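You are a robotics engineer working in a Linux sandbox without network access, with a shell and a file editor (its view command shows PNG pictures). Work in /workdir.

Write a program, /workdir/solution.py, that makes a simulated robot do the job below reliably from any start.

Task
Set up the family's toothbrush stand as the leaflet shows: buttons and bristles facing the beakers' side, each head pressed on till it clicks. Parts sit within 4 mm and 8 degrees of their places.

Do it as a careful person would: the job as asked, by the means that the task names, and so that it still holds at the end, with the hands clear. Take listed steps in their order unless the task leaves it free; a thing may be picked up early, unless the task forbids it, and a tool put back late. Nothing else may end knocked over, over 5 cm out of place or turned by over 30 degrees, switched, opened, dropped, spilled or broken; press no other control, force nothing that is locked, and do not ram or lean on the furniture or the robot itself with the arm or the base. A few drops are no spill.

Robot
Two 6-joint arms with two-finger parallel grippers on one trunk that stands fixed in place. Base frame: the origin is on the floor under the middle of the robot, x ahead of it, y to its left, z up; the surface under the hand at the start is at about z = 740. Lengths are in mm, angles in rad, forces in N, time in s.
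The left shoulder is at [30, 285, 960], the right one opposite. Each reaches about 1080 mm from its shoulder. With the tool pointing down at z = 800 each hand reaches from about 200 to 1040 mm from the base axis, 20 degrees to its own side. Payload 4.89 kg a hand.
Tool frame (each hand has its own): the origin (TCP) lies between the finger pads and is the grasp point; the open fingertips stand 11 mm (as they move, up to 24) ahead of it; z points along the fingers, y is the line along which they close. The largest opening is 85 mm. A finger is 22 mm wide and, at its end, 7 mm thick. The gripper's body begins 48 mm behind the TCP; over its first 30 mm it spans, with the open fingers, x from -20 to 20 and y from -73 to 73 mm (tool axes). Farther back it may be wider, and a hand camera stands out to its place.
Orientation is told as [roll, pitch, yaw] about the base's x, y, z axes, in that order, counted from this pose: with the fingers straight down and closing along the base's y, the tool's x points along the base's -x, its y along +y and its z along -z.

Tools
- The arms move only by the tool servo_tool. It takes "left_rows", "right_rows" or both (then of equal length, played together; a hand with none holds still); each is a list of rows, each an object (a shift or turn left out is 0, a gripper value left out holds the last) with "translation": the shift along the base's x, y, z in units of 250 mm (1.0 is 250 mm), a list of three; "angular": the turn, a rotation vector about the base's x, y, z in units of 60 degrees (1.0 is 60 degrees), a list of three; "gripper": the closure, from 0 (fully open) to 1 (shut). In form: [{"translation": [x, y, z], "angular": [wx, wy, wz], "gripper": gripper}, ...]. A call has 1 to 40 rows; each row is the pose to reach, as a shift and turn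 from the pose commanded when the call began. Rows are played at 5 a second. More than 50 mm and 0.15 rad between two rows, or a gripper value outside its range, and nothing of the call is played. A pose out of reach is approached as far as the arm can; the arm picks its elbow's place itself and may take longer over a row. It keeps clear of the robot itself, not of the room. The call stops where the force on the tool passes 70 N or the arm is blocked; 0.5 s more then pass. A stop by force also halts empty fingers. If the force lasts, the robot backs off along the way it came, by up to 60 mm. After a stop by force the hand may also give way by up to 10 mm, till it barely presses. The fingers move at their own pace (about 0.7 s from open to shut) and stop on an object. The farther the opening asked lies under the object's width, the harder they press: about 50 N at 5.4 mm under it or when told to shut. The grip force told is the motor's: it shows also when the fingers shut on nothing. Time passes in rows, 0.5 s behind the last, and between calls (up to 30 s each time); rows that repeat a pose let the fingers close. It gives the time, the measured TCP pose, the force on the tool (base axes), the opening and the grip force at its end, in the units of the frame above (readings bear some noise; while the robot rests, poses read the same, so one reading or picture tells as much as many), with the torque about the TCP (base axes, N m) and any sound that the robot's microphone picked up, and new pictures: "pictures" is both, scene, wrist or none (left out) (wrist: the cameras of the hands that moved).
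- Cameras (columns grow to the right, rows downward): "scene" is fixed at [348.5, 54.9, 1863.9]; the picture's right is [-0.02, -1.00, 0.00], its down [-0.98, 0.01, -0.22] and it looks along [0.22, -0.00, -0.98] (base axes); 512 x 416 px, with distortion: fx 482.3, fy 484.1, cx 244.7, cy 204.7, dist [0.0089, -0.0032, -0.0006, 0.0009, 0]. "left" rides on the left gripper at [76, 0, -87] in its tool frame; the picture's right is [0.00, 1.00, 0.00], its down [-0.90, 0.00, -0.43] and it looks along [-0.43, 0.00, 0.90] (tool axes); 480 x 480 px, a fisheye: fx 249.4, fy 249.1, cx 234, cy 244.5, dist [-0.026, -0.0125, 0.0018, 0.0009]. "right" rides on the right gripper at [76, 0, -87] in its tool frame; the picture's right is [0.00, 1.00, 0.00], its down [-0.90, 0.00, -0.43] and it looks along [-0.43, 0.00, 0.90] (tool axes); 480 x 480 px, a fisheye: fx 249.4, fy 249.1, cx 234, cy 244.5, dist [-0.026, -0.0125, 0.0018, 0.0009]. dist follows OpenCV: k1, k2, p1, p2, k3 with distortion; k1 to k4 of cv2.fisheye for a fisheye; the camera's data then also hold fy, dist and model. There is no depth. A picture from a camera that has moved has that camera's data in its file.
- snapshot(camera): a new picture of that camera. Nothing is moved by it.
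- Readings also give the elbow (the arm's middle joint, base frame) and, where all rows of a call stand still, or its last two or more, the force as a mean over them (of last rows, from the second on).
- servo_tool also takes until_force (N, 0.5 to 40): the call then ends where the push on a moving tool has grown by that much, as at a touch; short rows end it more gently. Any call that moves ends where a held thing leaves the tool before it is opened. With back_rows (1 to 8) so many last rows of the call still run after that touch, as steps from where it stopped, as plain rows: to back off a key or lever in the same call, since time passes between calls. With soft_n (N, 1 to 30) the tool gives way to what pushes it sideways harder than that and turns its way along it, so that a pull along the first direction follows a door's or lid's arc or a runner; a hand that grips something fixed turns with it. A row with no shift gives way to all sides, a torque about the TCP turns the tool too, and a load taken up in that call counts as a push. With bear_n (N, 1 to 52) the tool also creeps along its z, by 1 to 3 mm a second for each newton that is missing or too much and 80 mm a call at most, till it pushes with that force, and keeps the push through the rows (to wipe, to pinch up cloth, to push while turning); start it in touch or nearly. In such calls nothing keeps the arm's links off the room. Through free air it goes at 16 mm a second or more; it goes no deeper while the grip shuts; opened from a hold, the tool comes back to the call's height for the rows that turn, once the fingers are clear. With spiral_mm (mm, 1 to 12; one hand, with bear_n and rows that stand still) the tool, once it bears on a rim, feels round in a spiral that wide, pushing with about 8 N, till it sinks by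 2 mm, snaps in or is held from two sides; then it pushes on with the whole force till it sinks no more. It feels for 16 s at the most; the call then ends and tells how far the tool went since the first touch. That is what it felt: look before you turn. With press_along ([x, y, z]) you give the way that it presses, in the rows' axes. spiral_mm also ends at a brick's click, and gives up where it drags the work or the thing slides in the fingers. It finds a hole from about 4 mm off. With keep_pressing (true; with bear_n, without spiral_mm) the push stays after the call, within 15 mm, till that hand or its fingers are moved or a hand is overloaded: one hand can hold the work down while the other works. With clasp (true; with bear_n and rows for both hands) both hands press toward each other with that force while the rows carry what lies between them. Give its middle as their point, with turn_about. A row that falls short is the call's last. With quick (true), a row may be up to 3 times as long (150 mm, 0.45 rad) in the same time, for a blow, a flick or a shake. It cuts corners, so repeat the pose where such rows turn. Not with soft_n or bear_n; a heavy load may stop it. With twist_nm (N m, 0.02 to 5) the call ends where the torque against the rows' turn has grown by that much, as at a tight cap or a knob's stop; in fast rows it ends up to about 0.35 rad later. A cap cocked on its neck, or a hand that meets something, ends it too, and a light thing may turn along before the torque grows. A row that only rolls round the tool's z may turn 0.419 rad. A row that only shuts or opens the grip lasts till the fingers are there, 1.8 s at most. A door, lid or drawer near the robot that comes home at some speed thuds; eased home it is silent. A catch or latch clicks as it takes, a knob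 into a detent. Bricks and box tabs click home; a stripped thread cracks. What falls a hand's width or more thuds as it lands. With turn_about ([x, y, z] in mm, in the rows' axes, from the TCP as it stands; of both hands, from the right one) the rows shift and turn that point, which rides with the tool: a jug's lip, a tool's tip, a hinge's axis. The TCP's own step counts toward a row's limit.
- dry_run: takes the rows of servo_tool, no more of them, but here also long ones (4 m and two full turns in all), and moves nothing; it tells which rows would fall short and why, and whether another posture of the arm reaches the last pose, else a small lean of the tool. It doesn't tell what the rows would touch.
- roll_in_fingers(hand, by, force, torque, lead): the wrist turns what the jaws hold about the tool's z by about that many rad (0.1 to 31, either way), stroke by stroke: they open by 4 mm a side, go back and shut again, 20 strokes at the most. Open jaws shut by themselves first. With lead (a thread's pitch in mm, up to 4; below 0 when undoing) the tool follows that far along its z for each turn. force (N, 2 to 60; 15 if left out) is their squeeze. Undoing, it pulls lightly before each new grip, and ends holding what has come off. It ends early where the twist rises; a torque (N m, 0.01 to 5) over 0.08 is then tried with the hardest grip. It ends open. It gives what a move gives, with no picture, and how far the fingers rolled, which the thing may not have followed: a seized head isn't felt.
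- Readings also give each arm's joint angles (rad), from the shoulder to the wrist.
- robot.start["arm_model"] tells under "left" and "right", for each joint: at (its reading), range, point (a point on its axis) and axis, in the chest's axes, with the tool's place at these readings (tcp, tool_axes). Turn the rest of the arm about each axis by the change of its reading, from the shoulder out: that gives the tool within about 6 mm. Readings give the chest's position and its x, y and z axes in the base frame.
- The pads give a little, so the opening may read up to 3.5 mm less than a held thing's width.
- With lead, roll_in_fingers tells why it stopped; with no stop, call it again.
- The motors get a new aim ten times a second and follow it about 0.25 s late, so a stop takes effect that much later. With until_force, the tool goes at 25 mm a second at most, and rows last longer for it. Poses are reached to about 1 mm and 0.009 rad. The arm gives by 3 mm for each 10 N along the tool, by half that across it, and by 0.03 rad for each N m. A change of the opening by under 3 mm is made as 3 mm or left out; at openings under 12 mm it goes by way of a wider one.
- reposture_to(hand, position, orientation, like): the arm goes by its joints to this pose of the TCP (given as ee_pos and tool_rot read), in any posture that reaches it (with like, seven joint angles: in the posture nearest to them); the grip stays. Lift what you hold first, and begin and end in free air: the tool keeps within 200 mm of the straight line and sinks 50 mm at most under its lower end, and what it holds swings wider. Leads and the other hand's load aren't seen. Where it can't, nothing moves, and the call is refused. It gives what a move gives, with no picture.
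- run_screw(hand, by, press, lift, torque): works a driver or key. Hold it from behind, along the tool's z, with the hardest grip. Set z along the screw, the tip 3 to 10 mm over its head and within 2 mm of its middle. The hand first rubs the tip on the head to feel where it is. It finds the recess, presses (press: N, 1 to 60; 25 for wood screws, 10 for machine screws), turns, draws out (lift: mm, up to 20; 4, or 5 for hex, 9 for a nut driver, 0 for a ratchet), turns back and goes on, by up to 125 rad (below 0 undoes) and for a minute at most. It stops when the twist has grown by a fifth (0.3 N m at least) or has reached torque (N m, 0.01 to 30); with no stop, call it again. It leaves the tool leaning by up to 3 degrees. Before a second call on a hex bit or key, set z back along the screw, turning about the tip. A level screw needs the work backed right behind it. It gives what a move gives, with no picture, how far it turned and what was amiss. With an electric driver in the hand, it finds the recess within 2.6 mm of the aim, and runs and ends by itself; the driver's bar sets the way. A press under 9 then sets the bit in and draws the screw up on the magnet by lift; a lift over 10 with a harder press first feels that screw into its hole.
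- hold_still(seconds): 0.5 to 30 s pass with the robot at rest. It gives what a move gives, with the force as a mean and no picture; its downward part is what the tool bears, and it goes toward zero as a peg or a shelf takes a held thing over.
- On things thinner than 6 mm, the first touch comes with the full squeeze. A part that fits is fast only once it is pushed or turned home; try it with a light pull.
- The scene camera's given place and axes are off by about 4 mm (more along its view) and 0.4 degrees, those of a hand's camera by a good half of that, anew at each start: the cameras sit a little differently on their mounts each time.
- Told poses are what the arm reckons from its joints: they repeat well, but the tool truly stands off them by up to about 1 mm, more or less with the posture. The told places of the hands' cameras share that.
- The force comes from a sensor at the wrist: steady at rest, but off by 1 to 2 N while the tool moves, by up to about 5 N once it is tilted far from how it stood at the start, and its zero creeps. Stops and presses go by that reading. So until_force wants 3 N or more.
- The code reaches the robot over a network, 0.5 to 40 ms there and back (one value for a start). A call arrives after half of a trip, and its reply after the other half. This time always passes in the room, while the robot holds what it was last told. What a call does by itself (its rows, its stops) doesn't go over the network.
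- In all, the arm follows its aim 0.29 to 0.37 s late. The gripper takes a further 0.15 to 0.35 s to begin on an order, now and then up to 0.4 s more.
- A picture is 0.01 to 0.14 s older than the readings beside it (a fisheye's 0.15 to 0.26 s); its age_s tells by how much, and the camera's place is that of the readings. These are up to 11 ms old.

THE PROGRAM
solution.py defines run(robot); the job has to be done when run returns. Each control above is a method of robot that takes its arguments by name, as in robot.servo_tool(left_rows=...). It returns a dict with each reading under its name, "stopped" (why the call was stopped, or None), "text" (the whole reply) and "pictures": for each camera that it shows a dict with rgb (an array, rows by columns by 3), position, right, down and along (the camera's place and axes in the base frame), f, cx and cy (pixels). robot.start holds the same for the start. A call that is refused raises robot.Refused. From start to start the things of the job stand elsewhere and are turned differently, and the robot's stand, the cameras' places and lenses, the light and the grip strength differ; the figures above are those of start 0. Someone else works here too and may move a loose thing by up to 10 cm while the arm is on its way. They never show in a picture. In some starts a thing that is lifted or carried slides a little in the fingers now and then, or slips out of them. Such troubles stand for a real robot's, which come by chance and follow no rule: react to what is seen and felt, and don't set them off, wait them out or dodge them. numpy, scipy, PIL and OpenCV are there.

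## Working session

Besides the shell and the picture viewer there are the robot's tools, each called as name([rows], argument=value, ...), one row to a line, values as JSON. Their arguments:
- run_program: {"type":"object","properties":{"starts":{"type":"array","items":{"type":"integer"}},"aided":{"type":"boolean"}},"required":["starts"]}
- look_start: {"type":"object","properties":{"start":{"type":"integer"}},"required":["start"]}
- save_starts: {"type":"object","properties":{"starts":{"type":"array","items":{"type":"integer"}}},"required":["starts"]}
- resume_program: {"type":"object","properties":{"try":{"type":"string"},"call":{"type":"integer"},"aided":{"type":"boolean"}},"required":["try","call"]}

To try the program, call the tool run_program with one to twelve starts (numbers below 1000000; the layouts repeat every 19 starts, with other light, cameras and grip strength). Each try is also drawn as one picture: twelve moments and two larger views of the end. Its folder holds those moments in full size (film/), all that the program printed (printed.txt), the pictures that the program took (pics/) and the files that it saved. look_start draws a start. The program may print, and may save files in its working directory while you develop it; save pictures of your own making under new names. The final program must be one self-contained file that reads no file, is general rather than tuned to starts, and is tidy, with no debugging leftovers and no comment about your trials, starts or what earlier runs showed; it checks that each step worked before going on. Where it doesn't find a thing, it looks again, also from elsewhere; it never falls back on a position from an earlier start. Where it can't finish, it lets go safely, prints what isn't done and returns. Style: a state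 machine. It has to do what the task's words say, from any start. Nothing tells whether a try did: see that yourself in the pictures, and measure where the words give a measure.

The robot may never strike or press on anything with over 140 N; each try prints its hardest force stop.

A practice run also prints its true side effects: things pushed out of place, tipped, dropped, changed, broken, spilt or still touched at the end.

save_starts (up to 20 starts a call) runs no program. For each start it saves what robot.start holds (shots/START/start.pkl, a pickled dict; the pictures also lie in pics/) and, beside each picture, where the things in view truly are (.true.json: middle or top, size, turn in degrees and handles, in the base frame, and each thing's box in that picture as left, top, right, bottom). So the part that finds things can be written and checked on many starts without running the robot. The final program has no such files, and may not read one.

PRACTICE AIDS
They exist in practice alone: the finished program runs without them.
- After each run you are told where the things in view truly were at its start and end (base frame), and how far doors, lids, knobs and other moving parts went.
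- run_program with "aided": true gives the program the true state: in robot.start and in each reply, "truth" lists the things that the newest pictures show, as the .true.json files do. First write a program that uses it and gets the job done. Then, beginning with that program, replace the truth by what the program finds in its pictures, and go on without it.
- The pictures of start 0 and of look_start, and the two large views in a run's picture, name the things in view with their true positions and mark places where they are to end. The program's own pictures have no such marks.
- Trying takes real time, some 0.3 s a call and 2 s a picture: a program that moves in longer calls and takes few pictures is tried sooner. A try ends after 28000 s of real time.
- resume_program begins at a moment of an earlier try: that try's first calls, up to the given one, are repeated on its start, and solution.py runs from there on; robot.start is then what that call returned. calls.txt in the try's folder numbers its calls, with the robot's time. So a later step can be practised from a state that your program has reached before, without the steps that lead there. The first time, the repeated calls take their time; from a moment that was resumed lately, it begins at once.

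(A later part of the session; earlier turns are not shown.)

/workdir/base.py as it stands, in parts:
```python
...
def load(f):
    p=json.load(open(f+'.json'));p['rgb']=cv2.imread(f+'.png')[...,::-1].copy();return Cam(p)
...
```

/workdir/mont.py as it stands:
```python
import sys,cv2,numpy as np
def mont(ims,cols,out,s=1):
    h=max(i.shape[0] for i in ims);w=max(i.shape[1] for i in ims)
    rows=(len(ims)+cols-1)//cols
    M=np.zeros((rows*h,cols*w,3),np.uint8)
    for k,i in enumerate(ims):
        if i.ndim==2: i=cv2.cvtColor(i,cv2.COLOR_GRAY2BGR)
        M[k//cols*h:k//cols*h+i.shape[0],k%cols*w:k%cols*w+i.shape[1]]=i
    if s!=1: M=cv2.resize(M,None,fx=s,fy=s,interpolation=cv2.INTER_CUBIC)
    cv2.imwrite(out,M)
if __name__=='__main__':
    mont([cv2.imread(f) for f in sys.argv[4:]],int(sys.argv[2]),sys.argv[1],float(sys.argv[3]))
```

run_program(starts=[0,1,2,3,4,5,6,7,8,9,10,11], aided=true)

```text
start 0: the program ran to its end; ended at 263 s after 159 calls; force stops 0; side effects: none; picture: runs/010_start0/film.png
truly, at the start (base frame, mm): toothbrush stand middle [612.0, 58.0, 760.0], turned 129.0 degrees; pink toothbrush handle middle [751.0, 493.0, 819.0], turned -99.0 degrees; pink marker ring middle [734.0, -137.0, 744.0], turned 141.0 degrees; head cover middle [547.0, 361.0, 753.0], turned 25.0 degrees; blue toothbrush handle middle [784.0, 321.0, 819.0], turned -64.0 degrees; blue marker ring middle [571.0, -188.0, 744.0], turned -80.0 degrees; head cover middle [695.0, 267.0, 753.0], turned -77.0 degrees; green toothbrush handle middle [855.0, 312.0, 819.0], turned -106.0 degrees; green marker ring middle [541.0, -253.0, 744.0], turned 99.0 degrees; head cover middle [752.0, 406.0, 753.0], turned 123.0 degrees; purple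 rinsing beaker middle [548.0, 429.0, 780.0], turned 78.0 degrees; teal rinsing beaker middle [824.0, 171.0, 780.0], turned -137.0 degrees; clear hood middle [499.0, -159.0, 779.0], turned 54.0 degrees; red toothpaste tube middle [534.0, -300.0, 806.0], turned -10.0 degrees; brush head middle [672.0, -148.0, 788.0], turned -106.0 degrees; brush head middle [659.0, -192.0, 788.0], turned -106.0 degrees
truly, at the end (base frame, mm): toothbrush stand middle [612.0, 58.0, 760.0], turned 129.0 degrees; pink toothbrush handle middle [650.0, -47.0, 827.0], turned 129.0 degrees; pink marker ring middle [650.0, -48.0, 882.0], turned 179.0 degrees; head cover middle [547.0, 361.0, 753.0], turned 25.0 degrees; blue toothbrush handle middle [784.0, 321.0, 819.0], turned -64.0 degrees; blue marker ring middle [571.0, -188.0, 744.0], turned -80.0 degrees; head cover middle [649.0, -47.0, 961.0], turned 129.0 degrees; green toothbrush handle middle [855.0, 312.0, 819.0], turned -106.0 degrees; green marker ring middle [541.0, -253.0, 744.0], turned 99.0 degrees; head cover middle [752.0, 406.0, 753.0], turned 123.0 degrees; purple rinsing beaker middle [548.0, 429.0, 780.0], turned 78.0 degrees; teal rinsing beaker middle [824.0, 171.0, 780.0], turned -137.0 degrees; clear hood middle [579.0, 146.0, 806.0], turned 130.0 degrees; red toothpaste tube middle [534.0, -300.0, 806.0], turned -10.0 degrees; brush head middle [653.0, -45.0, 921.0], turned 129.0 degrees; brush head middle [590.0, 130.0, 802.0], turned 129.0 degrees
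29.0, 0, [887.0, 955.0])]
grip [ 109.  -196.3  770. ] F [-0.6  0.6  0.7] gap 20.9 50.0   
off 0 0 0 [-104.5   33.4  974.5] F [-0.9  0.2  1.3] gap 20.9 49.7   
off 0 -1.5 0 [-105.    31.5  974.8] F [-0.5  0.4  0.7] gap 20.9 49.7   
off 0 1.5 0 [-105.4   35.   985.2] F [-0.8  0.5  1. ] gap 20.9 50.1  STOP 
off 1.5 0 0 [-103.2   33.6  985.1] F [-0.8 -0.1  1.6] gap 20.9 49.9  STOP 
off -2.5 0 0 [-107.5   33.8  984.8] F [-0.3  0.1  1.4] gap 20.9 50.0  STOP 
off 0 -3 0 [-105.4   30.8  974.9] F [-0.5  0.4  0.5] gap 20.9 49.9   
off 0 3 0 [-105.1   36.2  985. ] F [-0.7  0.1  1.1] gap 20.9 50.1  STOP 
off 0 0 8 [-105.4   33.3  984.8] F [0.2 1.  0.7] gap 20.9 49.7  STOP 
lower [-104.9   32.8  984.8] F [0.2 0.4 0.8] gap 20.9 50.4  STOP 
harder [-104.7   32.6  984.7] F [-0.6  0.6  1.6] gap 20.9 49.9  STOP 
lower [-104.6   32.5  984.6] F [-0.4  0.1  2.9] gap 20.9 49.8  STOP 
[('sh handle', [-105.2, 37.6, 827.0], 129.0, 0, [748.0, 907.0]), ('rker ring', [-106.0, 38.3, 882.0], 178.0, 1, [878.0, 887.0]), ('ead cover', [-104.6, 38.4, 961.0], 129.0, 28, [944.0, 979.0]), ('rush head', [-105.6, 34.0, 921.0], 129.0, 1, [886.0, 956.0])]
grip [-225.8  120.7  806.5] F [-0.7  0.6  0.3] gap 13.1 49.0   
on [ 69.5 -24.6 821.3] F [ 2.9  2.3 15.7] gap 13.1 49.5   
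press [ 69.4 -24.6 820.9] F [ 3.9  2.7 18.6] gap 13.1 49.3   
press [ 69.3 -24.9 820.4] F [ 4.6  2.9 23.2] gap 13.1 49.1   
press [ 69.2 -24.9 820.1] F [ 5.3  3.5 26. ] gap 13.1 49.5   
back [ 69.3 -24.9 820.1] F [1.7 1.7 7.4] gap 13.1 50.0   
[('ead cover', [-104.6, 38.4, 961.0], 129.0, 28, [944.0, 979.0]), ('rush head', [-105.6, 34.0, 921.0], 129.0, 0, [887.0, 956.0]), ('rush head', [69.6, -28.4, 802.0], 129.0, 0, [768.0, 837.0])]
grip [-96.6 225.3 811.8] F [-0.4  0.1  0.5] gap 40.0 18.1   
off 0 0 0 [ 88.2 -30.5 841. ] F [-1.2  1.  -0.1] gap 40.0 18.5  STOP 
off 1.5 0 0 [ 89.3 -29.9 839.6] F [-0.8 -0.3 -0.7] gap 40.0 18.3  STOP 
off 0 1.5 0 [ 87.8 -28.4 842.9] F [-0.5  0.7  0.4] gap 40.0 18.5  STOP 
off -2.5 0 0 [ 85.  -30.4 838.5] F [-0.9  0.3  0.3] gap 40.0 18.3  STOP 
off 0 -2.5 0 [ 88.4 -32.7 843.5] F [0.2 0.5 0.6] gap 40.0 18.9  STOP 
off 0 0 3 [ 87.4 -29.4 843.1] F [0.2 1.3 0.9] gap 40.0 18.2  STOP 
lower [ 88.1 -29.8 837.7] F [-0.4  0.2 -0.4] gap 40.0 18.6  STOP 
[('ead cover', [-104.6, 38.4, 961.0], 129.0, 27, [944.0, 979.0]), ('lear hood', [89.0, -30.0, 806.0], 130.0, 6, [763.0, 848.0]), ('rush head', [-105.6, 34.0, 921.0], 129.0, 0, [887.0, 956.0]), ('rush head', [69.6, -28.4, 802.0], 129.0, 0, [768.0, 837.0])]

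start 1: the program ran to its end; ended at 37 s after 15 calls; force stops 0; side effects: none; picture: runs/010_start1/film.png
truly, at the start (base frame, mm): toothbrush stand middle [590.0, 50.0, 760.0], turned 70.0 degrees; pink toothbrush handle middle [734.0, 351.0, 819.0], turned -51.0 degrees; pink marker ring middle [512.0, -439.0, 744.0], turned -62.0 degrees; head cover middle [687.0, 279.0, 753.0], turned -173.0 degrees; blue toothbrush handle middle [742.0, 120.0, 819.0], turned -68.0 degrees; blue marker ring middle [533.0, -148.0, 744.0], turned 156.0 degrees; head cover middle [444.0, 6.0, 753.0], turned -85.0 degrees; green toothbrush handle middle [775.0, 240.0, 819.0], turned -122.0 degrees; green marker ring middle [686.0, -505.0, 744.0], turned 128.0 degrees; head cover middle [697.0, 412.0, 753.0], turned -156.0 degrees; purple rinsing beaker middle [584.0, 331.0, 780.0], turned 101.0 degrees; teal rinsing beaker middle [494.0, 397.0, 780.0], turned -108.0 degrees; clear hood middle [714.0, -282.0, 779.0], turned -150.0 degrees; red toothpaste tube middle [764.0, -73.0, 806.0], turned -147.0 degrees; brush head middle [619.0, -269.0, 788.0], turned -90.0 degrees; brush head middle [619.0, -315.0, 788.0], turned -90.0 degrees
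truly, at the end (base frame, mm): toothbrush stand middle [590.0, 50.0, 760.0], turned 70.0 degrees; pink toothbrush handle middle [734.0, 351.0, 819.0], turned -51.0 degrees; pink marker ring middle [512.0, -439.0, 744.0], turned -62.0 degrees; head cover middle [687.0, 279.0, 753.0], turned -173.0 degrees; blue toothbrush handle middle [742.0, 120.0, 819.0], turned -68.0 degrees; blue marker ring middle [533.0, -148.0, 744.0], turned 156.0 degrees; head cover middle [444.0, 6.0, 753.0], turned -85.0 degrees; green toothbrush handle middle [775.0, 240.0, 819.0], turned -122.0 degrees; green marker ring middle [686.0, -505.0, 744.0], turned 128.0 degrees; head cover middle [697.0, 412.0, 753.0], turned -156.0 degrees; purple rinsing beaker middle [584.0, 331.0, 780.0], turned 101.0 degrees; teal rinsing beaker middle [494.0, 397.0, 780.0], turned -108.0 degrees; clear hood middle [714.0, -282.0, 779.0], turned -150.0 degrees; red toothpaste tube middle [764.0, -73.0, 806.0], turned -147.0 degrees; brush head middle [619.0, -269.0, 788.0], turned -90.0 degrees; brush head middle [619.0, -315.0, 788.0], turned -90.0 degrees

start 2: the program ran to its end; ended at 36 s after 15 calls; force stops 0; side effects: none; picture: runs/010_start2/film.png
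truly, at the start (base frame, mm): toothbrush stand middle [771.0, 94.0, 760.0], turned 177.0 degrees; pink toothbrush handle middle [768.0, 409.0, 819.0], turned -108.0 degrees; pink marker ring middle [752.0, -462.0, 744.0], turned 25.0 degrees; head cover middle [619.0, 259.0, 753.0], turned 115.0 degrees; blue toothbrush handle middle [780.0, 239.0, 819.0], turned -88.0 degrees; blue marker ring middle [761.0, -59.0, 744.0], turned -168.0 degrees; head cover middle [661.0, 210.0, 753.0], turned 17.0 degrees; green toothbrush handle middle [614.0, 210.0, 819.0], turned -62.0 degrees; green marker ring middle [526.0, -240.0, 744.0], turned 55.0 degrees; head cover middle [545.0, 320.0, 753.0], turned 47.0 degrees; purple rinsing beaker middle [863.0, 320.0, 780.0], turned -105.0 degrees; teal rinsing beaker middle [537.0, 388.0, 780.0], turned -94.0 degrees; clear hood middle [758.0, -330.0, 779.0], turned 90.0 degrees; red toothpaste tube middle [504.0, 48.0, 806.0], turned 105.0 degrees; brush head middle [614.0, -183.0, 788.0], turned -88.0 degrees; brush head middle [616.0, -229.0, 788.0], turned -88.0 degrees
truly, at the end (base frame, mm): toothbrush stand middle [771.0, 94.0, 760.0], turned 177.0 degrees; pink toothbrush handle middle [768.0, 409.0, 819.0], turned -108.0 degrees; pink marker ring middle [752.0, -462.0, 744.0], turned 25.0 degrees; head cover middle [619.0, 259.0, 753.0], turned 115.0 degrees; blue toothbrush handle middle [780.0, 239.0, 819.0], turned -88.0 degrees; blue marker ring middle [761.0, -59.0, 744.0], turned -168.0 degrees; head cover middle [661.0, 210.0, 753.0], turned 17.0 degrees; green toothbrush handle middle [614.0, 210.0, 819.0], turned -62.0 degrees; green marker ring middle [526.0, -240.0, 744.0], turned 55.0 degrees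; head cover middle [545.0, 320.0, 753.0], turned 47.0 degrees; purple rinsing beaker middle [863.0, 320.0, 780.0], turned -105.0 degrees; teal rinsing beaker middle [537.0, 388.0, 780.0], turned -94.0 degrees; clear hood middle [758.0, -330.0, 779.0], turned 90.0 degrees; red toothpaste tube middle [504.0, 48.0, 806.0], turned 105.0 degrees; brush head middle [614.0, -183.0, 788.0], turned -88.0 degrees; brush head middle [616.0, -229.0, 788.0], turned -88.0 degrees

start 3: the program ran to its end; ended at 36 s after 15 calls; force stops 0; side effects: none; picture: runs/010_start3/film.png
truly, at the start (base frame, mm): toothbrush stand middle [746.0, -1.0, 760.0], turned -90.0 degrees; pink toothbrush handle middle [924.0, 318.0, 819.0], turned -84.0 degrees; pink marker ring middle [612.0, 116.0, 744.0], turned 174.0 degrees; head cover middle [591.0, 448.0, 753.0], turned -48.0 degrees; blue toothbrush handle middle [742.0, 198.0, 819.0], turned -80.0 degrees; blue marker ring middle [632.0, -421.0, 744.0], turned 41.0 degrees; head cover middle [619.0, 159.0, 753.0], turned 129.0 degrees; green toothbrush handle middle [989.0, 298.0, 819.0], turned -59.0 degrees; green marker ring middle [598.0, -91.0, 744.0], turned 157.0 degrees; head cover middle [768.0, 356.0, 753.0], turned -96.0 degrees; purple rinsing beaker middle [835.0, 233.0, 780.0], turned -14.0 degrees; teal rinsing beaker middle [609.0, 348.0, 780.0], turned 161.0 degrees; clear hood middle [584.0, -351.0, 779.0], turned 90.0 degrees; red toothpaste tube middle [606.0, -133.0, 806.0], turned 179.0 degrees; brush head middle [821.0, -190.0, 788.0], turned -117.0 degrees; brush head middle [801.0, -231.0, 788.0], turned -117.0 degrees
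truly, at the end (base frame, mm): toothbrush stand middle [746.0, -1.0, 760.0], turned -90.0 degrees; pink toothbrush handle middle [924.0, 318.0, 819.0], turned -84.0 degrees; pink marker ring middle [612.0, 116.0, 744.0], turned 174.0 degrees; head cover middle [591.0, 448.0, 753.0], turned -48.0 degrees; blue toothbrush handle middle [742.0, 198.0, 819.0], turned -80.0 degrees; blue marker ring middle [632.0, -421.0, 744.0], turned 41.0 degrees; head cover middle [619.0, 159.0, 753.0], turned 129.0 degrees; green toothbrush handle middle [989.0, 298.0, 819.0], turned -59.0 degrees; green marker ring middle [598.0, -91.0, 744.0], turned 157.0 degrees; head cover middle [768.0, 356.0, 753.0], turned -96.0 degrees; purple rinsing beaker middle [835.0, 233.0, 780.0], turned -14.0 degrees; teal rinsing beaker middle [609.0, 348.0, 780.0], turned 161.0 degrees; clear hood middle [584.0, -351.0, 779.0], turned 90.0 degrees; red toothpaste tube middle [606.0, -133.0, 806.0], turned 179.0 degrees; brush head middle [821.0, -190.0, 788.0], turned -117.0 degrees; brush head middle [801.0, -231.0, 788.0], turned -117.0 degrees

start 4: the program ran to its end; ended at 62 s after 33 calls; force stops 0; side effects: none; picture: runs/010_start4/film.png
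truly, at the start (base frame, mm): toothbrush stand middle [627.0, 80.0, 760.0], turned 106.0 degrees; pink toothbrush handle middle [702.0, 441.0, 819.0], turned -83.0 degrees; pink marker ring middle [442.0, -22.0, 744.0], turned 75.0 degrees; head cover middle [574.0, 283.0, 753.0], turned 164.0 degrees; blue toothbrush handle middle [772.0, 141.0, 819.0], turned -95.0 degrees; blue marker ring middle [485.0, 122.0, 744.0], turned -180.0 degrees; head cover middle [706.0, 289.0, 753.0], turned 98.0 degrees; green toothbrush handle middle [785.0, 260.0, 819.0], turned -92.0 degrees; green marker ring middle [598.0, -137.0, 744.0], turned -28.0 degrees; head cover middle [720.0, 372.0, 753.0], turned -82.0 degrees; purple rinsing beaker middle [455.0, 209.0, 780.0], turned 89.0 degrees; teal rinsing beaker middle [411.0, 299.0, 780.0], turned -69.0 degrees; clear hood middle [445.0, -123.0, 779.0], turned -20.0 degrees; red toothpaste tube middle [463.0, -222.0, 806.0], turned -125.0 degrees; brush head middle [546.0, -135.0, 788.0], turned -95.0 degrees; brush head middle [541.0, -181.0, 788.0], turned -95.0 degrees
truly, at the end (base frame, mm): toothbrush stand middle [627.0, 80.0, 760.0], turned 106.0 degrees; pink toothbrush handle middle [702.0, 441.0, 819.0], turned -83.0 degrees; pink marker ring middle [442.0, -22.0, 744.0], turned 75.0 degrees; head cover middle [574.0, 283.0, 753.0], turned 164.0 degrees; blue toothbrush handle middle [772.0, 141.0, 819.0], turned -95.0 degrees; blue marker ring middle [485.0, 122.0, 744.0], turned -180.0 degrees; head cover middle [706.0, 289.0, 753.0], turned 98.0 degrees; green toothbrush handle middle [785.0, 260.0, 819.0], turned -92.0 degrees; green marker ring middle [598.0, -137.0, 744.0], turned -28.0 degrees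; head cover middle [720.0, 372.0, 753.0], turned -82.0 degrees; purple rinsing beaker middle [455.0, 209.0, 780.0], turned 89.0 degrees; teal rinsing beaker middle [411.0, 299.0, 780.0], turned -69.0 degrees; clear hood middle [445.0, -123.0, 779.0], turned -20.0 degrees; red toothpaste tube middle [463.0, -222.0, 806.0], turned -125.0 degrees; brush head middle [546.0, -135.0, 788.0], turned -95.0 degrees; brush head middle [541.0, -181.0, 788.0], turned -95.0 degrees
stopped in row 7 (left hand): the arm was blocked; the commanded pose is now the measured one
ask 52.5 51.9 0.0 [0.2 0.6 0.5]
ask 49.4 49.1 0.1 [-0.1  0.5  0.1]
ask 46.3 46.3 0.1 [-0.1  0.4  0. ]
ask 43.199999999999996 44.4 2.0 [-0.1  0.3  1.1]
ask 40.099999999999994 42.4 6.4 [-0.1  0.2  1.5]
ask 36.99999999999999 41.6 13.2 [-0.2  0.2  2.9]
ask 33.89999999999999 40.5 21.0 [-0.2  0.2  3.3]
lift [-120.6  293.2  919.1] F [ 0.3  0.2 -0.7] gap 40.5 20.0 ['stops so far: 1']  
lower [-122.6  293.2  840.3] F [-0.3 -0.2  1. ] gap 40.5 20.8 ['stops so far: 1'] STOP

start 5: the program ran to its end; ended at 37 s after 15 calls; force stops 0; side effects: none; picture: runs/010_start5/film.png
truly, at the start (base frame, mm): toothbrush stand middle [767.0, 66.0, 760.0], turned 86.0 degrees; pink toothbrush handle middle [842.0, 459.0, 819.0], turned -101.0 degrees; pink marker ring middle [531.0, -38.0, 744.0], turned -130.0 degrees; head cover middle [898.0, 484.0, 753.0], turned 165.0 degrees; blue toothbrush handle middle [623.0, 390.0, 819.0], turned -85.0 degrees; blue marker ring middle [458.0, -52.0, 744.0], turned 37.0 degrees; head cover middle [469.0, 307.0, 753.0], turned -100.0 degrees; green toothbrush handle middle [676.0, 379.0, 819.0], turned -109.0 degrees; green marker ring middle [618.0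, -361.0, 744.0], turned -22.0 degrees; head cover middle [579.0, 291.0, 753.0], turned -156.0 degrees; purple rinsing beaker middle [483.0, 184.0, 780.0], turned -152.0 degrees; teal rinsing beaker middle [546.0, 415.0, 780.0], turned 180.0 degrees; clear hood middle [766.0, -249.0, 779.0], turned -130.0 degrees; red toothpaste tube middle [552.0, 27.0, 806.0], turned -17.0 degrees; brush head middle [635.0, -103.0, 788.0], turned -104.0 degrees; brush head middle [623.0, -147.0, 788.0], turned -104.0 degrees
truly, at the end (base frame, mm): toothbrush stand middle [767.0, 66.0, 760.0], turned 86.0 degrees; pink toothbrush handle middle [842.0, 459.0, 819.0], turned -101.0 degrees; pink marker ring middle [531.0, -38.0, 744.0], turned -130.0 degrees; head cover middle [898.0, 484.0, 753.0], turned 165.0 degrees; blue toothbrush handle middle [623.0, 390.0, 819.0], turned -85.0 degrees; blue marker ring middle [458.0, -52.0, 744.0], turned 37.0 degrees; head cover middle [469.0, 307.0, 753.0], turned -100.0 degrees; green toothbrush handle middle [676.0, 379.0, 819.0], turned -109.0 degrees; green marker ring middle [618.0, -361.0, 744.0], turned -22.0 degrees; head cover middle [579.0, 291.0, 753.0], turned -156.0 degrees; purple rinsing beaker middle [483.0, 184.0, 780.0], turned -152.0 degrees; teal rinsing beaker middle [546.0, 415.0, 780.0], turned 180.0 degrees; clear hood middle [766.0, -249.0, 779.0], turned -130.0 degrees; red toothpaste tube middle [552.0, 27.0, 806.0], turned -17.0 degrees; brush head middle [635.0, -103.0, 788.0], turned -104.0 degrees; brush head middle [623.0, -147.0, 788.0], turned -104.0 degrees

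start 6: the program ran to its end; ended at 37 s after 15 calls; force stops 0; side effects: none; picture: runs/010_start6/film.png
truly, at the start (base frame, mm): toothbrush stand middle [718.0, 19.0, 760.0], turned -59.0 degrees; pink toothbrush handle middle [923.0, 375.0, 819.0], turned -110.0 degrees; pink marker ring middle [589.0, -218.0, 744.0], turned -127.0 degrees; head cover middle [559.0, 304.0, 753.0], turned -104.0 degrees; blue toothbrush handle middle [936.0, 134.0, 819.0], turned -88.0 degrees; blue marker ring middle [844.0, -448.0, 744.0], turned -149.0 degrees; head cover middle [636.0, 499.0, 753.0], turned 115.0 degrees; green toothbrush handle middle [816.0, 332.0, 819.0], turned -62.0 degrees; green marker ring middle [583.0, -394.0, 744.0], turned -33.0 degrees; head cover middle [693.0, 495.0, 753.0], turned 130.0 degrees; purple rinsing beaker middle [530.0, 86.0, 780.0], turned -126.0 degrees; teal rinsing beaker middle [932.0, 205.0, 780.0], turned -121.0 degrees; clear hood middle [797.0, -289.0, 779.0], turned 6.0 degrees; red toothpaste tube middle [767.0, -190.0, 806.0], turned 84.0 degrees; brush head middle [700.0, -209.0, 788.0], turned -104.0 degrees; brush head middle [689.0, -254.0, 788.0], turned -104.0 degrees
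truly, at the end (base frame, mm): toothbrush stand middle [718.0, 19.0, 760.0], turned -59.0 degrees; pink toothbrush handle middle [923.0, 375.0, 819.0], turned -110.0 degrees; pink marker ring middle [589.0, -218.0, 744.0], turned -127.0 degrees; head cover middle [559.0, 304.0, 753.0], turned -104.0 degrees; blue toothbrush handle middle [936.0, 134.0, 819.0], turned -88.0 degrees; head cover middle [636.0, 499.0, 753.0], turned 115.0 degrees; green toothbrush handle middle [816.0, 332.0, 819.0], turned -62.0 degrees; green marker ring middle [583.0, -394.0, 744.0], turned -33.0 degrees; head cover middle [693.0, 495.0, 753.0], turned 130.0 degrees; purple rinsing beaker middle [530.0, 86.0, 780.0], turned -126.0 degrees; teal rinsing beaker middle [932.0, 205.0, 780.0], turned -121.0 degrees; clear hood middle [797.0, -289.0, 779.0], turned 6.0 degrees; red toothpaste tube middle [767.0, -190.0, 806.0], turned 84.0 degrees; brush head middle [700.0, -209.0, 788.0], turned -104.0 degrees; brush head middle [689.0, -254.0, 788.0], turned -104.0 degrees; brush head middle [677.0, -299.0, 788.0], turned -104.0 degrees

start 7: the program ran to its end; ended at 57 s after 30 calls; force stops 0; side effects: none; picture: runs/010_start7/film.png
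truly, at the start (base frame, mm): toothbrush stand middle [653.0, 2.0, 760.0], turned 102.0 degrees; pink toothbrush handle middle [765.0, 360.0, 819.0], turned -63.0 degrees; pink marker ring middle [493.0, -58.0, 744.0], turned -140.0 degrees; head cover middle [488.0, 231.0, 753.0], turned 55.0 degrees; blue toothbrush handle middle [732.0, 219.0, 819.0], turned -116.0 degrees; blue marker ring middle [845.0, -304.0, 744.0], turned 105.0 degrees; head cover middle [518.0, 45.0, 753.0], turned -173.0 degrees; green toothbrush handle middle [670.0, 320.0, 819.0], turned -122.0 degrees; green marker ring middle [489.0, -388.0, 744.0], turned 137.0 degrees; head cover middle [874.0, 365.0, 753.0], turned 154.0 degrees; purple rinsing beaker middle [659.0, 454.0, 780.0], turned 116.0 degrees; teal rinsing beaker middle [489.0, 305.0, 780.0], turned 110.0 degrees; clear hood middle [504.0, -161.0, 779.0], turned -108.0 degrees; red toothpaste tube middle [585.0, -254.0, 806.0], turned 4.0 degrees; brush head middle [715.0, -206.0, 788.0], turned -86.0 degrees; brush head middle [718.0, -252.0, 788.0], turned -86.0 degrees
truly, at the end (base frame, mm): toothbrush stand middle [653.0, 2.0, 760.0], turned 102.0 degrees; pink toothbrush handle middle [765.0, 360.0, 819.0], turned -63.0 degrees; pink marker ring middle [493.0, -58.0, 744.0], turned -140.0 degrees; head cover middle [488.0, 231.0, 753.0], turned 55.0 degrees; blue toothbrush handle middle [732.0, 219.0, 819.0], turned -116.0 degrees; blue marker ring middle [845.0, -304.0, 744.0], turned 105.0 degrees; head cover middle [518.0, 45.0, 753.0], turned -173.0 degrees; green toothbrush handle middle [670.0, 320.0, 819.0], turned -122.0 degrees; green marker ring middle [489.0, -388.0, 744.0], turned 137.0 degrees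; head cover middle [874.0, 365.0, 753.0], turned 154.0 degrees; purple rinsing beaker middle [659.0, 454.0, 780.0], turned 116.0 degrees; teal rinsing beaker middle [489.0, 305.0, 780.0], turned 110.0 degrees; clear hood middle [504.0, -161.0, 779.0], turned -108.0 degrees; red toothpaste tube middle [584.0, -255.0, 806.0], turned 4.0 degrees; brush head middle [715.0, -206.0, 788.0], turned -86.0 degrees; brush head middle [718.0, -252.0, 788.0], turned -86.0 degrees
ask 25 25.2 0.1 [0.6 0.1 0.9]
ask 21.9 22.1 0.2 [0.3 0.2 0.5]
ask 18.799999999999997 20.8 4.2 [0.2 0.2 0.7]
ask 15.699999999999998 19.5 12.9 [0.4 0.1 0.8]
lift [-223.4  219.1  920.3] F [ 0.8  0.2 -0.4] gap 19.5 13.1   
lower [-224.4  219.7  839.6] F [0.3 0.5 1.4] gap 19.5 13.3  STOP

start 8: the program ran to its end; ended at 61 s after 31 calls; force stops 0; side effects: none; picture: runs/010_start8/film.png
truly, at the start (base frame, mm): toothbrush stand middle [737.0, 110.0, 760.0], turned 103.0 degrees; pink toothbrush handle middle [790.0, 457.0, 819.0], turned -111.0 degrees; pink marker ring middle [859.0, -88.0, 744.0], turned -166.0 degrees; head cover middle [757.0, 319.0, 753.0], turned -126.0 degrees; blue toothbrush handle middle [900.0, 295.0, 819.0], turned -110.0 degrees; blue marker ring middle [790.0, -196.0, 744.0], turned -63.0 degrees; head cover middle [941.0, 419.0, 753.0], turned 58.0 degrees; green toothbrush handle middle [799.0, 404.0, 819.0], turned -84.0 degrees; green marker ring middle [756.0, -339.0, 744.0], turned 61.0 degrees; head cover middle [597.0, 306.0, 753.0], turned -116.0 degrees; purple rinsing beaker middle [885.0, 519.0, 780.0], turned 1.0 degrees; teal rinsing beaker middle [717.0, 415.0, 780.0], turned 14.0 degrees; clear hood middle [841.0, -135.0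, 779.0], turned -2.0 degrees; red toothpaste tube middle [591.0, -201.0, 806.0], turned -90.0 degrees; brush head middle [701.0, -151.0, 788.0], turned -90.0 degrees; brush head middle [701.0, -197.0, 788.0], turned -90.0 degrees
truly, at the end (base frame, mm): toothbrush stand middle [737.0, 110.0, 760.0], turned 103.0 degrees; pink toothbrush handle middle [790.0, 457.0, 819.0], turned -111.0 degrees; pink marker ring middle [859.0, -88.0, 744.0], turned -166.0 degrees; head cover middle [757.0, 319.0, 753.0], turned -126.0 degrees; blue toothbrush handle middle [900.0, 295.0, 819.0], turned -110.0 degrees; blue marker ring middle [790.0, -196.0, 744.0], turned -63.0 degrees; head cover middle [941.0, 419.0, 753.0], turned 58.0 degrees; green toothbrush handle middle [799.0, 404.0, 819.0], turned -84.0 degrees; green marker ring middle [756.0, -339.0, 744.0], turned 61.0 degrees; head cover middle [597.0, 306.0, 753.0], turned -116.0 degrees; purple rinsing beaker middle [885.0, 519.0, 780.0], turned 1.0 degrees; teal rinsing beaker middle [717.0, 415.0, 780.0], turned 14.0 degrees; clear hood middle [841.0, -135.0, 779.0], turned -2.0 degrees; red toothpaste tube middle [591.0, -201.0, 806.0], turned -90.0 degrees; brush head middle [701.0, -151.0, 788.0], turned -90.0 degrees; brush head middle [701.0, -197.0, 788.0], turned -90.0 degrees
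ask 25 24.5 0.0 [0.2 0.  0.4]
ask 21.9 21.6 0.1 [ 0.2 -0.1  0.5]
ask 18.799999999999997 20.4 4.5 [0.4 0.3 0.2]
ask 15.699999999999998 19.7 13.7 [ 0.3 -0.3  0.5]
ask 12.599999999999998 18.7 22.1 [ 0.  -0.2  0.3]
lift [-186.4  180.1  919.5] F [ 0.2 -0.4 -0.7] gap 18.7 22.2   
lower [-186.7  181.1  840.3] F [-0.2  0.2  0.6] gap 18.7 22.3  STOP

start 9: the program ran to its end; ended at 61 s after 31 calls; force stops 0; side effects: none; picture: runs/010_start9/film.png
truly, at the start (base frame, mm): toothbrush stand middle [592.0, 22.0, 760.0], turned -113.0 degrees; pink toothbrush handle middle [885.0, 321.0, 819.0], turned -72.0 degrees; pink marker ring middle [763.0, -174.0, 744.0], turned -72.0 degrees; head cover middle [502.0, 415.0, 753.0], turned 88.0 degrees; blue toothbrush handle middle [780.0, 225.0, 819.0], turned -68.0 degrees; blue marker ring middle [460.0, -306.0, 744.0], turned -50.0 degrees; head cover middle [805.0, 435.0, 753.0], turned -73.0 degrees; green toothbrush handle middle [874.0, 257.0, 819.0], turned -73.0 degrees; green marker ring middle [565.0, -390.0, 744.0], turned -101.0 degrees; head cover middle [523.0, 314.0, 753.0], turned -21.0 degrees; purple rinsing beaker middle [791.0, 36.0, 780.0], turned 67.0 degrees; teal rinsing beaker middle [549.0, 541.0, 780.0], turned 101.0 degrees; clear hood middle [528.0, -249.0, 779.0], turned 171.0 degrees; red toothpaste tube middle [741.0, -344.0, 806.0], turned 46.0 degrees; brush head middle [655.0, -185.0, 788.0], turned -94.0 degrees; brush head middle [651.0, -231.0, 788.0], turned -94.0 degrees
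truly, at the end (base frame, mm): toothbrush stand middle [592.0, 22.0, 760.0], turned -113.0 degrees; pink toothbrush handle middle [885.0, 321.0, 819.0], turned -72.0 degrees; pink marker ring middle [763.0, -174.0, 744.0], turned -72.0 degrees; head cover middle [502.0, 415.0, 753.0], turned 88.0 degrees; blue toothbrush handle middle [780.0, 225.0, 819.0], turned -68.0 degrees; blue marker ring middle [460.0, -306.0, 744.0], turned -50.0 degrees; head cover middle [805.0, 435.0, 753.0], turned -73.0 degrees; green toothbrush handle middle [874.0, 257.0, 819.0], turned -73.0 degrees; green marker ring middle [565.0, -390.0, 744.0], turned -101.0 degrees; head cover middle [523.0, 314.0, 753.0], turned -21.0 degrees; purple rinsing beaker middle [791.0, 36.0, 780.0], turned 67.0 degrees; teal rinsing beaker middle [549.0, 541.0, 780.0], turned 101.0 degrees; clear hood middle [528.0, -249.0, 779.0], turned 171.0 degrees; red toothpaste tube middle [742.0, -344.0, 806.0], turned 46.0 degrees; brush head middle [655.0, -185.0, 788.0], turned -94.0 degrees; brush head middle [651.0, -231.0, 788.0], turned -94.0 degrees
ask 25 25.1 0.0 [-0.2 -0.5 -0.1]
ask 21.9 22.0 0.0 [-0.2 -0.5 -0.2]
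ask 18.799999999999997 20.1 7.9 [-0.3 -0.6  0.2]
ask 15.699999999999998 18.6 22.2 [-0.1 -0.2 -0.4]
ask 12.599999999999998 17.1 29.6 [-0.4 -0.4 -0.1]
lift [-392.4  156.7  919.8] F [ 0.1  0.  -1.9] gap 17.1 29.3   
lower [-393.2  155.4  840.7] F [ 0.5 -0.   0.8] gap 17.1 29.1  STOP

start 10: the program ran to its end; ended at 58 s after 31 calls; force stops 0; side effects: none; picture: runs/010_start10/film.png
truly, at the start (base frame, mm): toothbrush stand middle [717.0, 89.0, 760.0], turned -108.0 degrees; pink toothbrush handle middle [731.0, 459.0, 819.0], turned -53.0 degrees; pink marker ring middle [578.0, 167.0, 744.0], turned 171.0 degrees; head cover middle [510.0, 48.0, 753.0], turned -52.0 degrees; blue toothbrush handle middle [642.0, 341.0, 819.0], turned -90.0 degrees; blue marker ring middle [463.0, -185.0, 744.0], turned -34.0 degrees; head cover middle [560.0, 239.0, 753.0], turned -14.0 degrees; green toothbrush handle middle [770.0, 400.0, 819.0], turned -48.0 degrees; green marker ring middle [462.0, -36.0, 744.0], turned -124.0 degrees; head cover middle [463.0, 212.0, 753.0], turned -133.0 degrees; purple rinsing beaker middle [501.0, 499.0, 780.0], turned -111.0 degrees; teal rinsing beaker middle [646.0, 500.0, 780.0], turned -163.0 degrees; clear hood middle [648.0, -416.0, 779.0], turned 34.0 degrees; red toothpaste tube middle [573.0, -199.0, 806.0], turned -68.0 degrees; brush head middle [700.0, -112.0, 788.0], turned -104.0 degrees; brush head middle [689.0, -157.0, 788.0], turned -104.0 degrees
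truly, at the end (base frame, mm): toothbrush stand middle [717.0, 89.0, 760.0], turned -108.0 degrees; pink toothbrush handle middle [731.0, 459.0, 819.0], turned -53.0 degrees; pink marker ring middle [578.0, 167.0, 744.0], turned 171.0 degrees; head cover middle [510.0, 48.0, 753.0], turned -52.0 degrees; blue toothbrush handle middle [642.0, 341.0, 819.0], turned -90.0 degrees; blue marker ring middle [463.0, -185.0, 744.0], turned -34.0 degrees; head cover middle [560.0, 239.0, 753.0], turned -14.0 degrees; green toothbrush handle middle [770.0, 400.0, 819.0], turned -48.0 degrees; green marker ring middle [462.0, -36.0, 744.0], turned -124.0 degrees; head cover middle [463.0, 212.0, 753.0], turned -133.0 degrees; purple rinsing beaker middle [501.0, 499.0, 780.0], turned -111.0 degrees; teal rinsing beaker middle [646.0, 500.0, 780.0], turned -163.0 degrees; clear hood middle [648.0, -416.0, 779.0], turned 34.0 degrees; red toothpaste tube middle [574.0, -198.0, 806.0], turned -68.0 degrees; brush head middle [700.0, -112.0, 788.0], turned -104.0 degrees; brush head middle [689.0, -157.0, 788.0], turned -104.0 degrees
ask 52.5 52.5 0.1 [0.2 0.  0.3]
ask 49.4 49.3 0.0 [0.1 0.  0.3]
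ask 46.3 46.4 0.1 [0.1 0.1 0.3]
ask 43.199999999999996 44.5 2.2 [0.3 0.  1.1]
ask 40.099999999999994 42.9 8.5 [-0.1 -0.1  1.2]
lift [-174.   193.3  919.5] F [ 0.4 -0.  -0.7] gap 42.2 7.4   
lower [-173.9  193.   839.9] F [0.9 0.2 1.1] gap 42.2 7.5  STOP

start 11: the program ran to its end; ended at 36 s after 15 calls; force stops 0; side effects: none; picture: runs/010_start11/film.png
truly, at the start (base frame, mm): toothbrush stand middle [768.0, 219.0, 760.0], turned 11.0 degrees; pink toothbrush handle middle [640.0, 466.0, 819.0], turned -86.0 degrees; pink marker ring middle [519.0, 214.0, 744.0], turned 92.0 degrees; head cover middle [393.0, 241.0, 753.0], turned -60.0 degrees; blue toothbrush handle middle [666.0, 382.0, 819.0], turned -66.0 degrees; blue marker ring middle [472.0, -288.0, 744.0], turned -57.0 degrees; head cover middle [542.0, 416.0, 753.0], turned 126.0 degrees; green toothbrush handle middle [776.0, 374.0, 819.0], turned -114.0 degrees; green marker ring middle [407.0, -59.0, 744.0], turned 77.0 degrees; head cover middle [833.0, 543.0, 753.0], turned 62.0 degrees; purple rinsing beaker middle [459.0, 425.0, 780.0], turned 104.0 degrees; teal rinsing beaker middle [622.0, 572.0, 780.0], turned 129.0 degrees; clear hood middle [552.0, -251.0, 779.0], turned 148.0 degrees; red toothpaste tube middle [682.0, 39.0, 806.0], turned 101.0 degrees; brush head middle [471.0, 44.0, 788.0], turned -81.0 degrees; brush head middle [478.0, -1.0, 788.0], turned -81.0 degrees
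truly, at the end (base frame, mm): toothbrush stand middle [768.0, 219.0, 760.0], turned 11.0 degrees; pink toothbrush handle middle [640.0, 466.0, 819.0], turned -86.0 degrees; pink marker ring middle [519.0, 214.0, 744.0], turned 92.0 degrees; head cover middle [393.0, 241.0, 753.0], turned -60.0 degrees; blue toothbrush handle middle [666.0, 382.0, 819.0], turned -66.0 degrees; blue marker ring middle [472.0, -288.0, 744.0], turned -57.0 degrees; head cover middle [542.0, 416.0, 753.0], turned 126.0 degrees; green toothbrush handle middle [776.0, 374.0, 819.0], turned -114.0 degrees; green marker ring middle [407.0, -59.0, 744.0], turned 77.0 degrees; head cover middle [833.0, 543.0, 753.0], turned 62.0 degrees; purple rinsing beaker middle [459.0, 425.0, 780.0], turned 104.0 degrees; teal rinsing beaker middle [622.0, 572.0, 780.0], turned 129.0 degrees; clear hood middle [552.0, -251.0, 779.0], turned 148.0 degrees; red toothpaste tube middle [682.0, 39.0, 806.0], turned 101.0 degrees; brush head middle [471.0, 44.0, 788.0], turned -81.0 degrees; brush head middle [478.0, -1.0, 788.0], turned -81.0 degrees
```

```bash
cd /workdir && head -c 4200 runs/010_start0/printed.txt | cut -c1-330; echo; cat runs/010_start4/calls.txt | head -16 | tr '\n' ';'; cat runs/010_start5/calls.txt | head -16 | tr '\n' ';'; ls runs/010_start4/pics | grep png | tr '\n' ' '
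```

```text
grip [ 247.9 -383.7  858.2] F [ 0.1 -0.2  0.1] gap 27.2 49.4   
lower [-105.1   37.9  866. ] F [-0.5  0.2  0.9] gap 27.2 50.0  STOP 
grip [-228.    29.2  765.1] F [-0.6 -0.3  0.2] gap 16.7 49.8   
lower [-105.6   38.   903.2] F [0.1 0.1 1.1] gap 16.7 49.6  STOP 
grip [-199.4   82.3  806.2] F [-0.6  0.   0.2] gap 13.1 48.8   
on [-105.6   37.5  948.5] F [-0.   0.1  4.9] gap 13.1 49.3   
press [-105.1   38.1  946.1] F [-0.1 -0.4  6.4] gap 13.1 49.4   
press [-105.4   37.8  945.9] F [0.1 0.1 7.5] gap 13.1 49.6   
press [-105.2   37.5  945.3] F [-0.1  0.1 11.4] gap 13.1 49.5   
press [-105.5   37.5  945. ] F [ 0.2 -0.2 14.1] gap 13.1 49.6   
press [-105.7   37.8  944.4] F [ 0.5 -0.4 17.2] gap 13.1 49.4   
press [-105.9   37.1  943.7] F [ 0.9 -0.2 20.6] gap 13.1 49.6   
press [-105.6   36.9  943.4] F [ 0.5  0.5 22.5] gap 13.1 49.2   
press [-105.9   37.6  939. ] F [ 0.5  0.5 18.4] gap 13.1 49.5 ['heard: snap']  
press [-105.6   37.3  939. ] F [ 0.3  0.4 21.2] gap 13.1 49.0   
press [-106.    37.6  938.9] F [ 0.8  0.3 24.7] gap 13.1 49.3   
press [-106.2   37.3  938.8] F [ 1.2  0.7 28.4] gap 13.1 49.1   
press [-106.2   36.9  938.6] F [ 1.2  1.5 32.1] gap 13.1 49.4   
press [-106.1   37.2  938.5] F [ 1.2  0.8 36. ] gap 13.1 49.4   
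press [-106.3   37.2  938.5] F [ 1.5  0.9 39.5] gap 13.1 49.5   
_grip_force: 49.5
left_joint angles: [0.49, 0.67, 0.0, 1.197, 1.883, 1.571, -1.967]
left_elbow: [288.9, 290.4, 1292.9]
right_ee_pos: [519.4, -380.3, 1110.8]
right_tool_rot: [-0.002, -0.002, -0.002]
right_contact_force: [-0.2, 0.4, -0.1]
right_torque: [-0.05, -0.02, 0.03]
right_finger_gap: 85.1
right_grip_force: 0.1
right_joint angles: [-0.208, -0.115, 0.0, 1.763, 1.649, 1.573, -0.206]
right_elbow: [13.8, -402.9, 1382.2]
left joints allow a turn about the tool's z of: [1.047, -4.887]
chest position: [-0.9, 0.2, 960.0]
chest axes: [[1.0, 0.0, 0.0009], [0.0, 1.0, -0.0001], [-0.0009, 0.0001, 1.0]]
back [-105.6   37.9  938.5] F [-0.5  0.2 17.7] gap 13.1 49.3   
pull [-105.3   37.6  938.5] F [-0.7  0.3 13.5] gap 13.1 49.3   
back [-105.8   37.9  938.5] F [ 0.1  0.2 17.4] gap 13.1 49.1   
[('sh handle', [-105.2, 37.6, 827.0], 129.0, 0, [748.0, 907.0]), ('rker ring', [-106.0, 38.3, 882.0], 179.0, 0, [878.0, 887.0]), ('rush head', [-105.6, 34.0, 921.0], 129.0, 0, [887.0, 955.0])]
grip [ 109.  -196.3  770. ] F [-0.6  0.6  0.7] gap 20.9 50.0   
off 0 0 0 [-104.5   33.4  974.5] F [-0.9  0.2  1.3] gap 20.9 49.7   
off 0 -1.5 0 [-105.    31.5  974.8] F [-0.5  0.4  0.7] gap 20.9 49.7   
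off 0 1.5 0 [-105.4   35.   985.2] F [-0.8  0.5  1. ] gap 20.9 50.1  STOP 
off 1.5 0 0 [-103.2   33.6  985.1] F [-0.8 -0.1  1.6] gap 20.9 49.9  STOP 
off -2.5 0 0 [-107.5   33.8  984.8] F [-0.3  0.1  1.4] gap 20.9 50.0  STOP 
off 0 -3 0 [-105.4   30.8  974.9] F [-0.5  0.4  0.5] gap 20.9 49.9   
off 0 3 0 [-105.1   36.2  985. ] F [-0.7  0.1  1.1] gap 20.9 50.1  STOP 
off 0 0 8 [-105.4   33.3  984.8] F [0.2 1.  0.7] gap 20.9 49.7  STOP 
lower [-104.9   32.8  984.8] F [0.2 0.4 0.8] gap 20.9 50.4  STOP 
harder [-104.7   32.6  984.7] F [-0.6  0.6  1.6] gap 20.9 49.9  STOP 
lower [-104.6   32.5  984.6] F [-0.4  0.1  2.9] gap 20.9 49.8  STOP 
[('sh handle', [-105.2, 37.6, 827.0], 129.0, 0, [748.0, 907.0]), ('rker ring', [-106.0, 38.3, 882.0], 178.0, 1, [878.0, 887.0]), ('ead cover', [-104.6, 38.4, 961.0], 129.0, 28, [944.0, 979.0]), ('rush head', [-105.6, 34.0, 921.0], 129.0, 1, [886.0, 956.0])]
grip [-225.8  120.7  806.5] F [-0.7  0.6  0.3] gap 13.1 49.0   
on [ 69.5 -24.6 821.3] F [ 2.9  2.3 15.7] gap 13.1 49.5   
press [ 69.4 -24.6 820.9] F [ 3.9  2.7 18.6] gap 13.1 49.3   
press [ 69.3 -24.9 820.4] F [ 4.6  2.9 23.2] gap 13.1 49.1   
press [ 69.2 -24.9 820.1] F [ 5.3  3.5 26. ] gap 13.1 49.5   
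back [ 69.3 -24.9 820.1] F [1.7 1.7 7.4] gap 13.1 50.0   
[('ead cover', [-104.6, 38.4, 961.0], 129.0, 28, [944.0, 979.0]), ('rush head', [-105.6, 34.0, 921.0], 129.0, 0, [887.0, 956.0]), ('rush head', [69.6, -28.4, 802.0], 129.0, 0, [768.0, 837.0])]
grip [-96.6 225.3 811.8] F [-0.4  0.1  0.5] gap 40.0 18.1   
off 0 0 0 [ 88.2 -30.5 841. ] F [-1.2  1.  -0.1] gap 40.0 18.5  STOP 
off 1.5 0 0 [ 89.3 -29.9 839.6] F [-0.8 -0.3 -0.7] gap 40.0 18.3  STOP 
off 0 1.5 0 [ 87.8 -28.4 842.9] F

1 1.5 s servo_tool;2 3.5 s servo_tool;3 5.4 s servo_tool;4 7.8 s servo_tool;5 9.9 s servo_tool;6 13.2 s servo_tool;7 13.3 s snapshot;8 16.1 s servo_tool;9 19.4 s servo_tool;10 22.3 s servo_tool;11 25.5 s servo_tool;12 25.6 s snapshot;13 28.5 s servo_tool;14 31.7 s servo_tool;15 35.4 s servo_tool;16 37.7 s servo_tool;1 1.5 s servo_tool;2 3.8 s servo_tool;3 5.9 s servo_tool;4 8.4 s servo_tool;5 10.5 s servo_tool;6 13.8 s servo_tool;7 13.8 s snapshot;8 16.7 s servo_tool;9 20.0 s servo_tool;10 23.1 s servo_tool;11 26.6 s servo_tool;12 26.6 s snapshot;13 29.5 s servo_tool;14 32.8 s servo_tool;15 36.5 s servo_tool;000_left.png 000_right.png 000_scene.png 002_left.png 002_right.png 003_left.png 003_right.png 005_left.png 005_right.png 006_left.png 006_right.png 009_left.png 011_left.png 016_right.png 018_right.png 023_right.png 034_right.png 035_right.png 042_right.png 
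```

View /workdir/runs/010_start4/film.png

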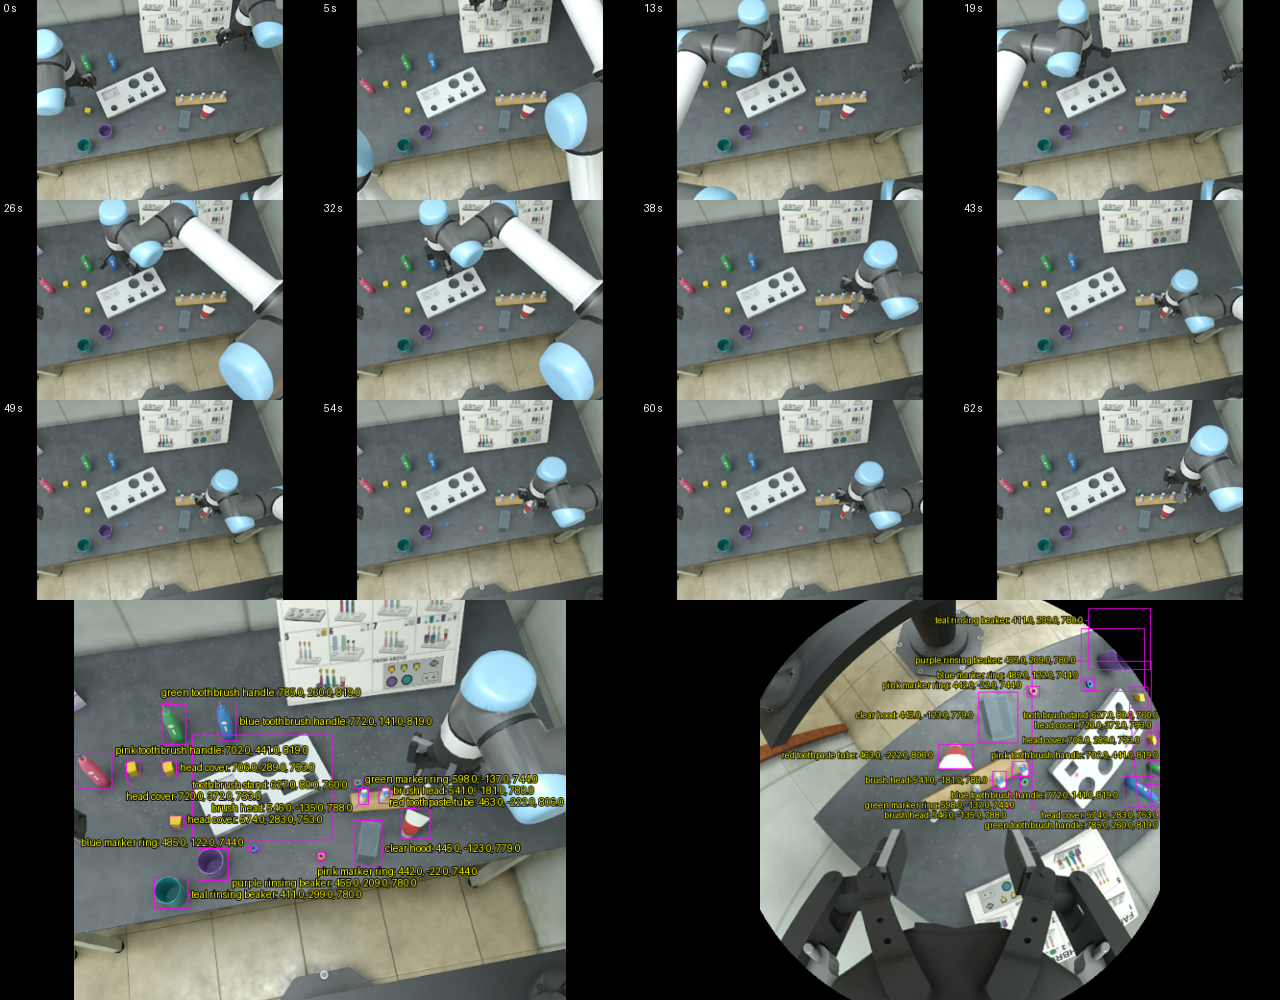

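```bash
cd /workdir && python -c "
from base import *
for s in (4,17,1,12):
  for f in ('003_left','005_left','005_right','006_left'):
    c=load(f'runs/010_start{s}/pics/{f}');print(s,f,c.p,c.R[2].round(3))
"; python mont.py v/a.png 3 1.25 shots/13/pics/000_scene.png shots/9/pics/000_scene.png shots/5/pics/000_scene.png shots/15/pics/000_scene.png shots/11/pics/000_scene.png shots/14/pics/000_scene.png
```

```text
4 003_left [ 697.4  439.  1198.6] [ 0.425  0.001 -0.905]
4 005_left [ 715.4  148.9 1197. ] [ 0.428  0.    -0.904]
4 005_right [ 713.3 -379.8 1196.3] [ 0.431 -0.    -0.902]
4 006_left [ 513.4  150.5 1196.8] [ 0.432 -0.001 -0.902]Traceback (most recent call last):
  File "<string>", line 5, in <module>
    c=load(f'runs/010_start{s}/pics/{f}');print(s,f,c.p,c.R[2].round(3))
  File "/workdir/base.py", line 43, in load
    p=json.load(open(f+'.json'));p['rgb']=cv2.imread(f+'.png')[...,::-1].copy();return Cam(p)
                ~~~~^^^^^^^^^^^
FileNotFoundError: [Errno 2] No such file or directory: 'runs/010_start17/pics/003_left.json'
```

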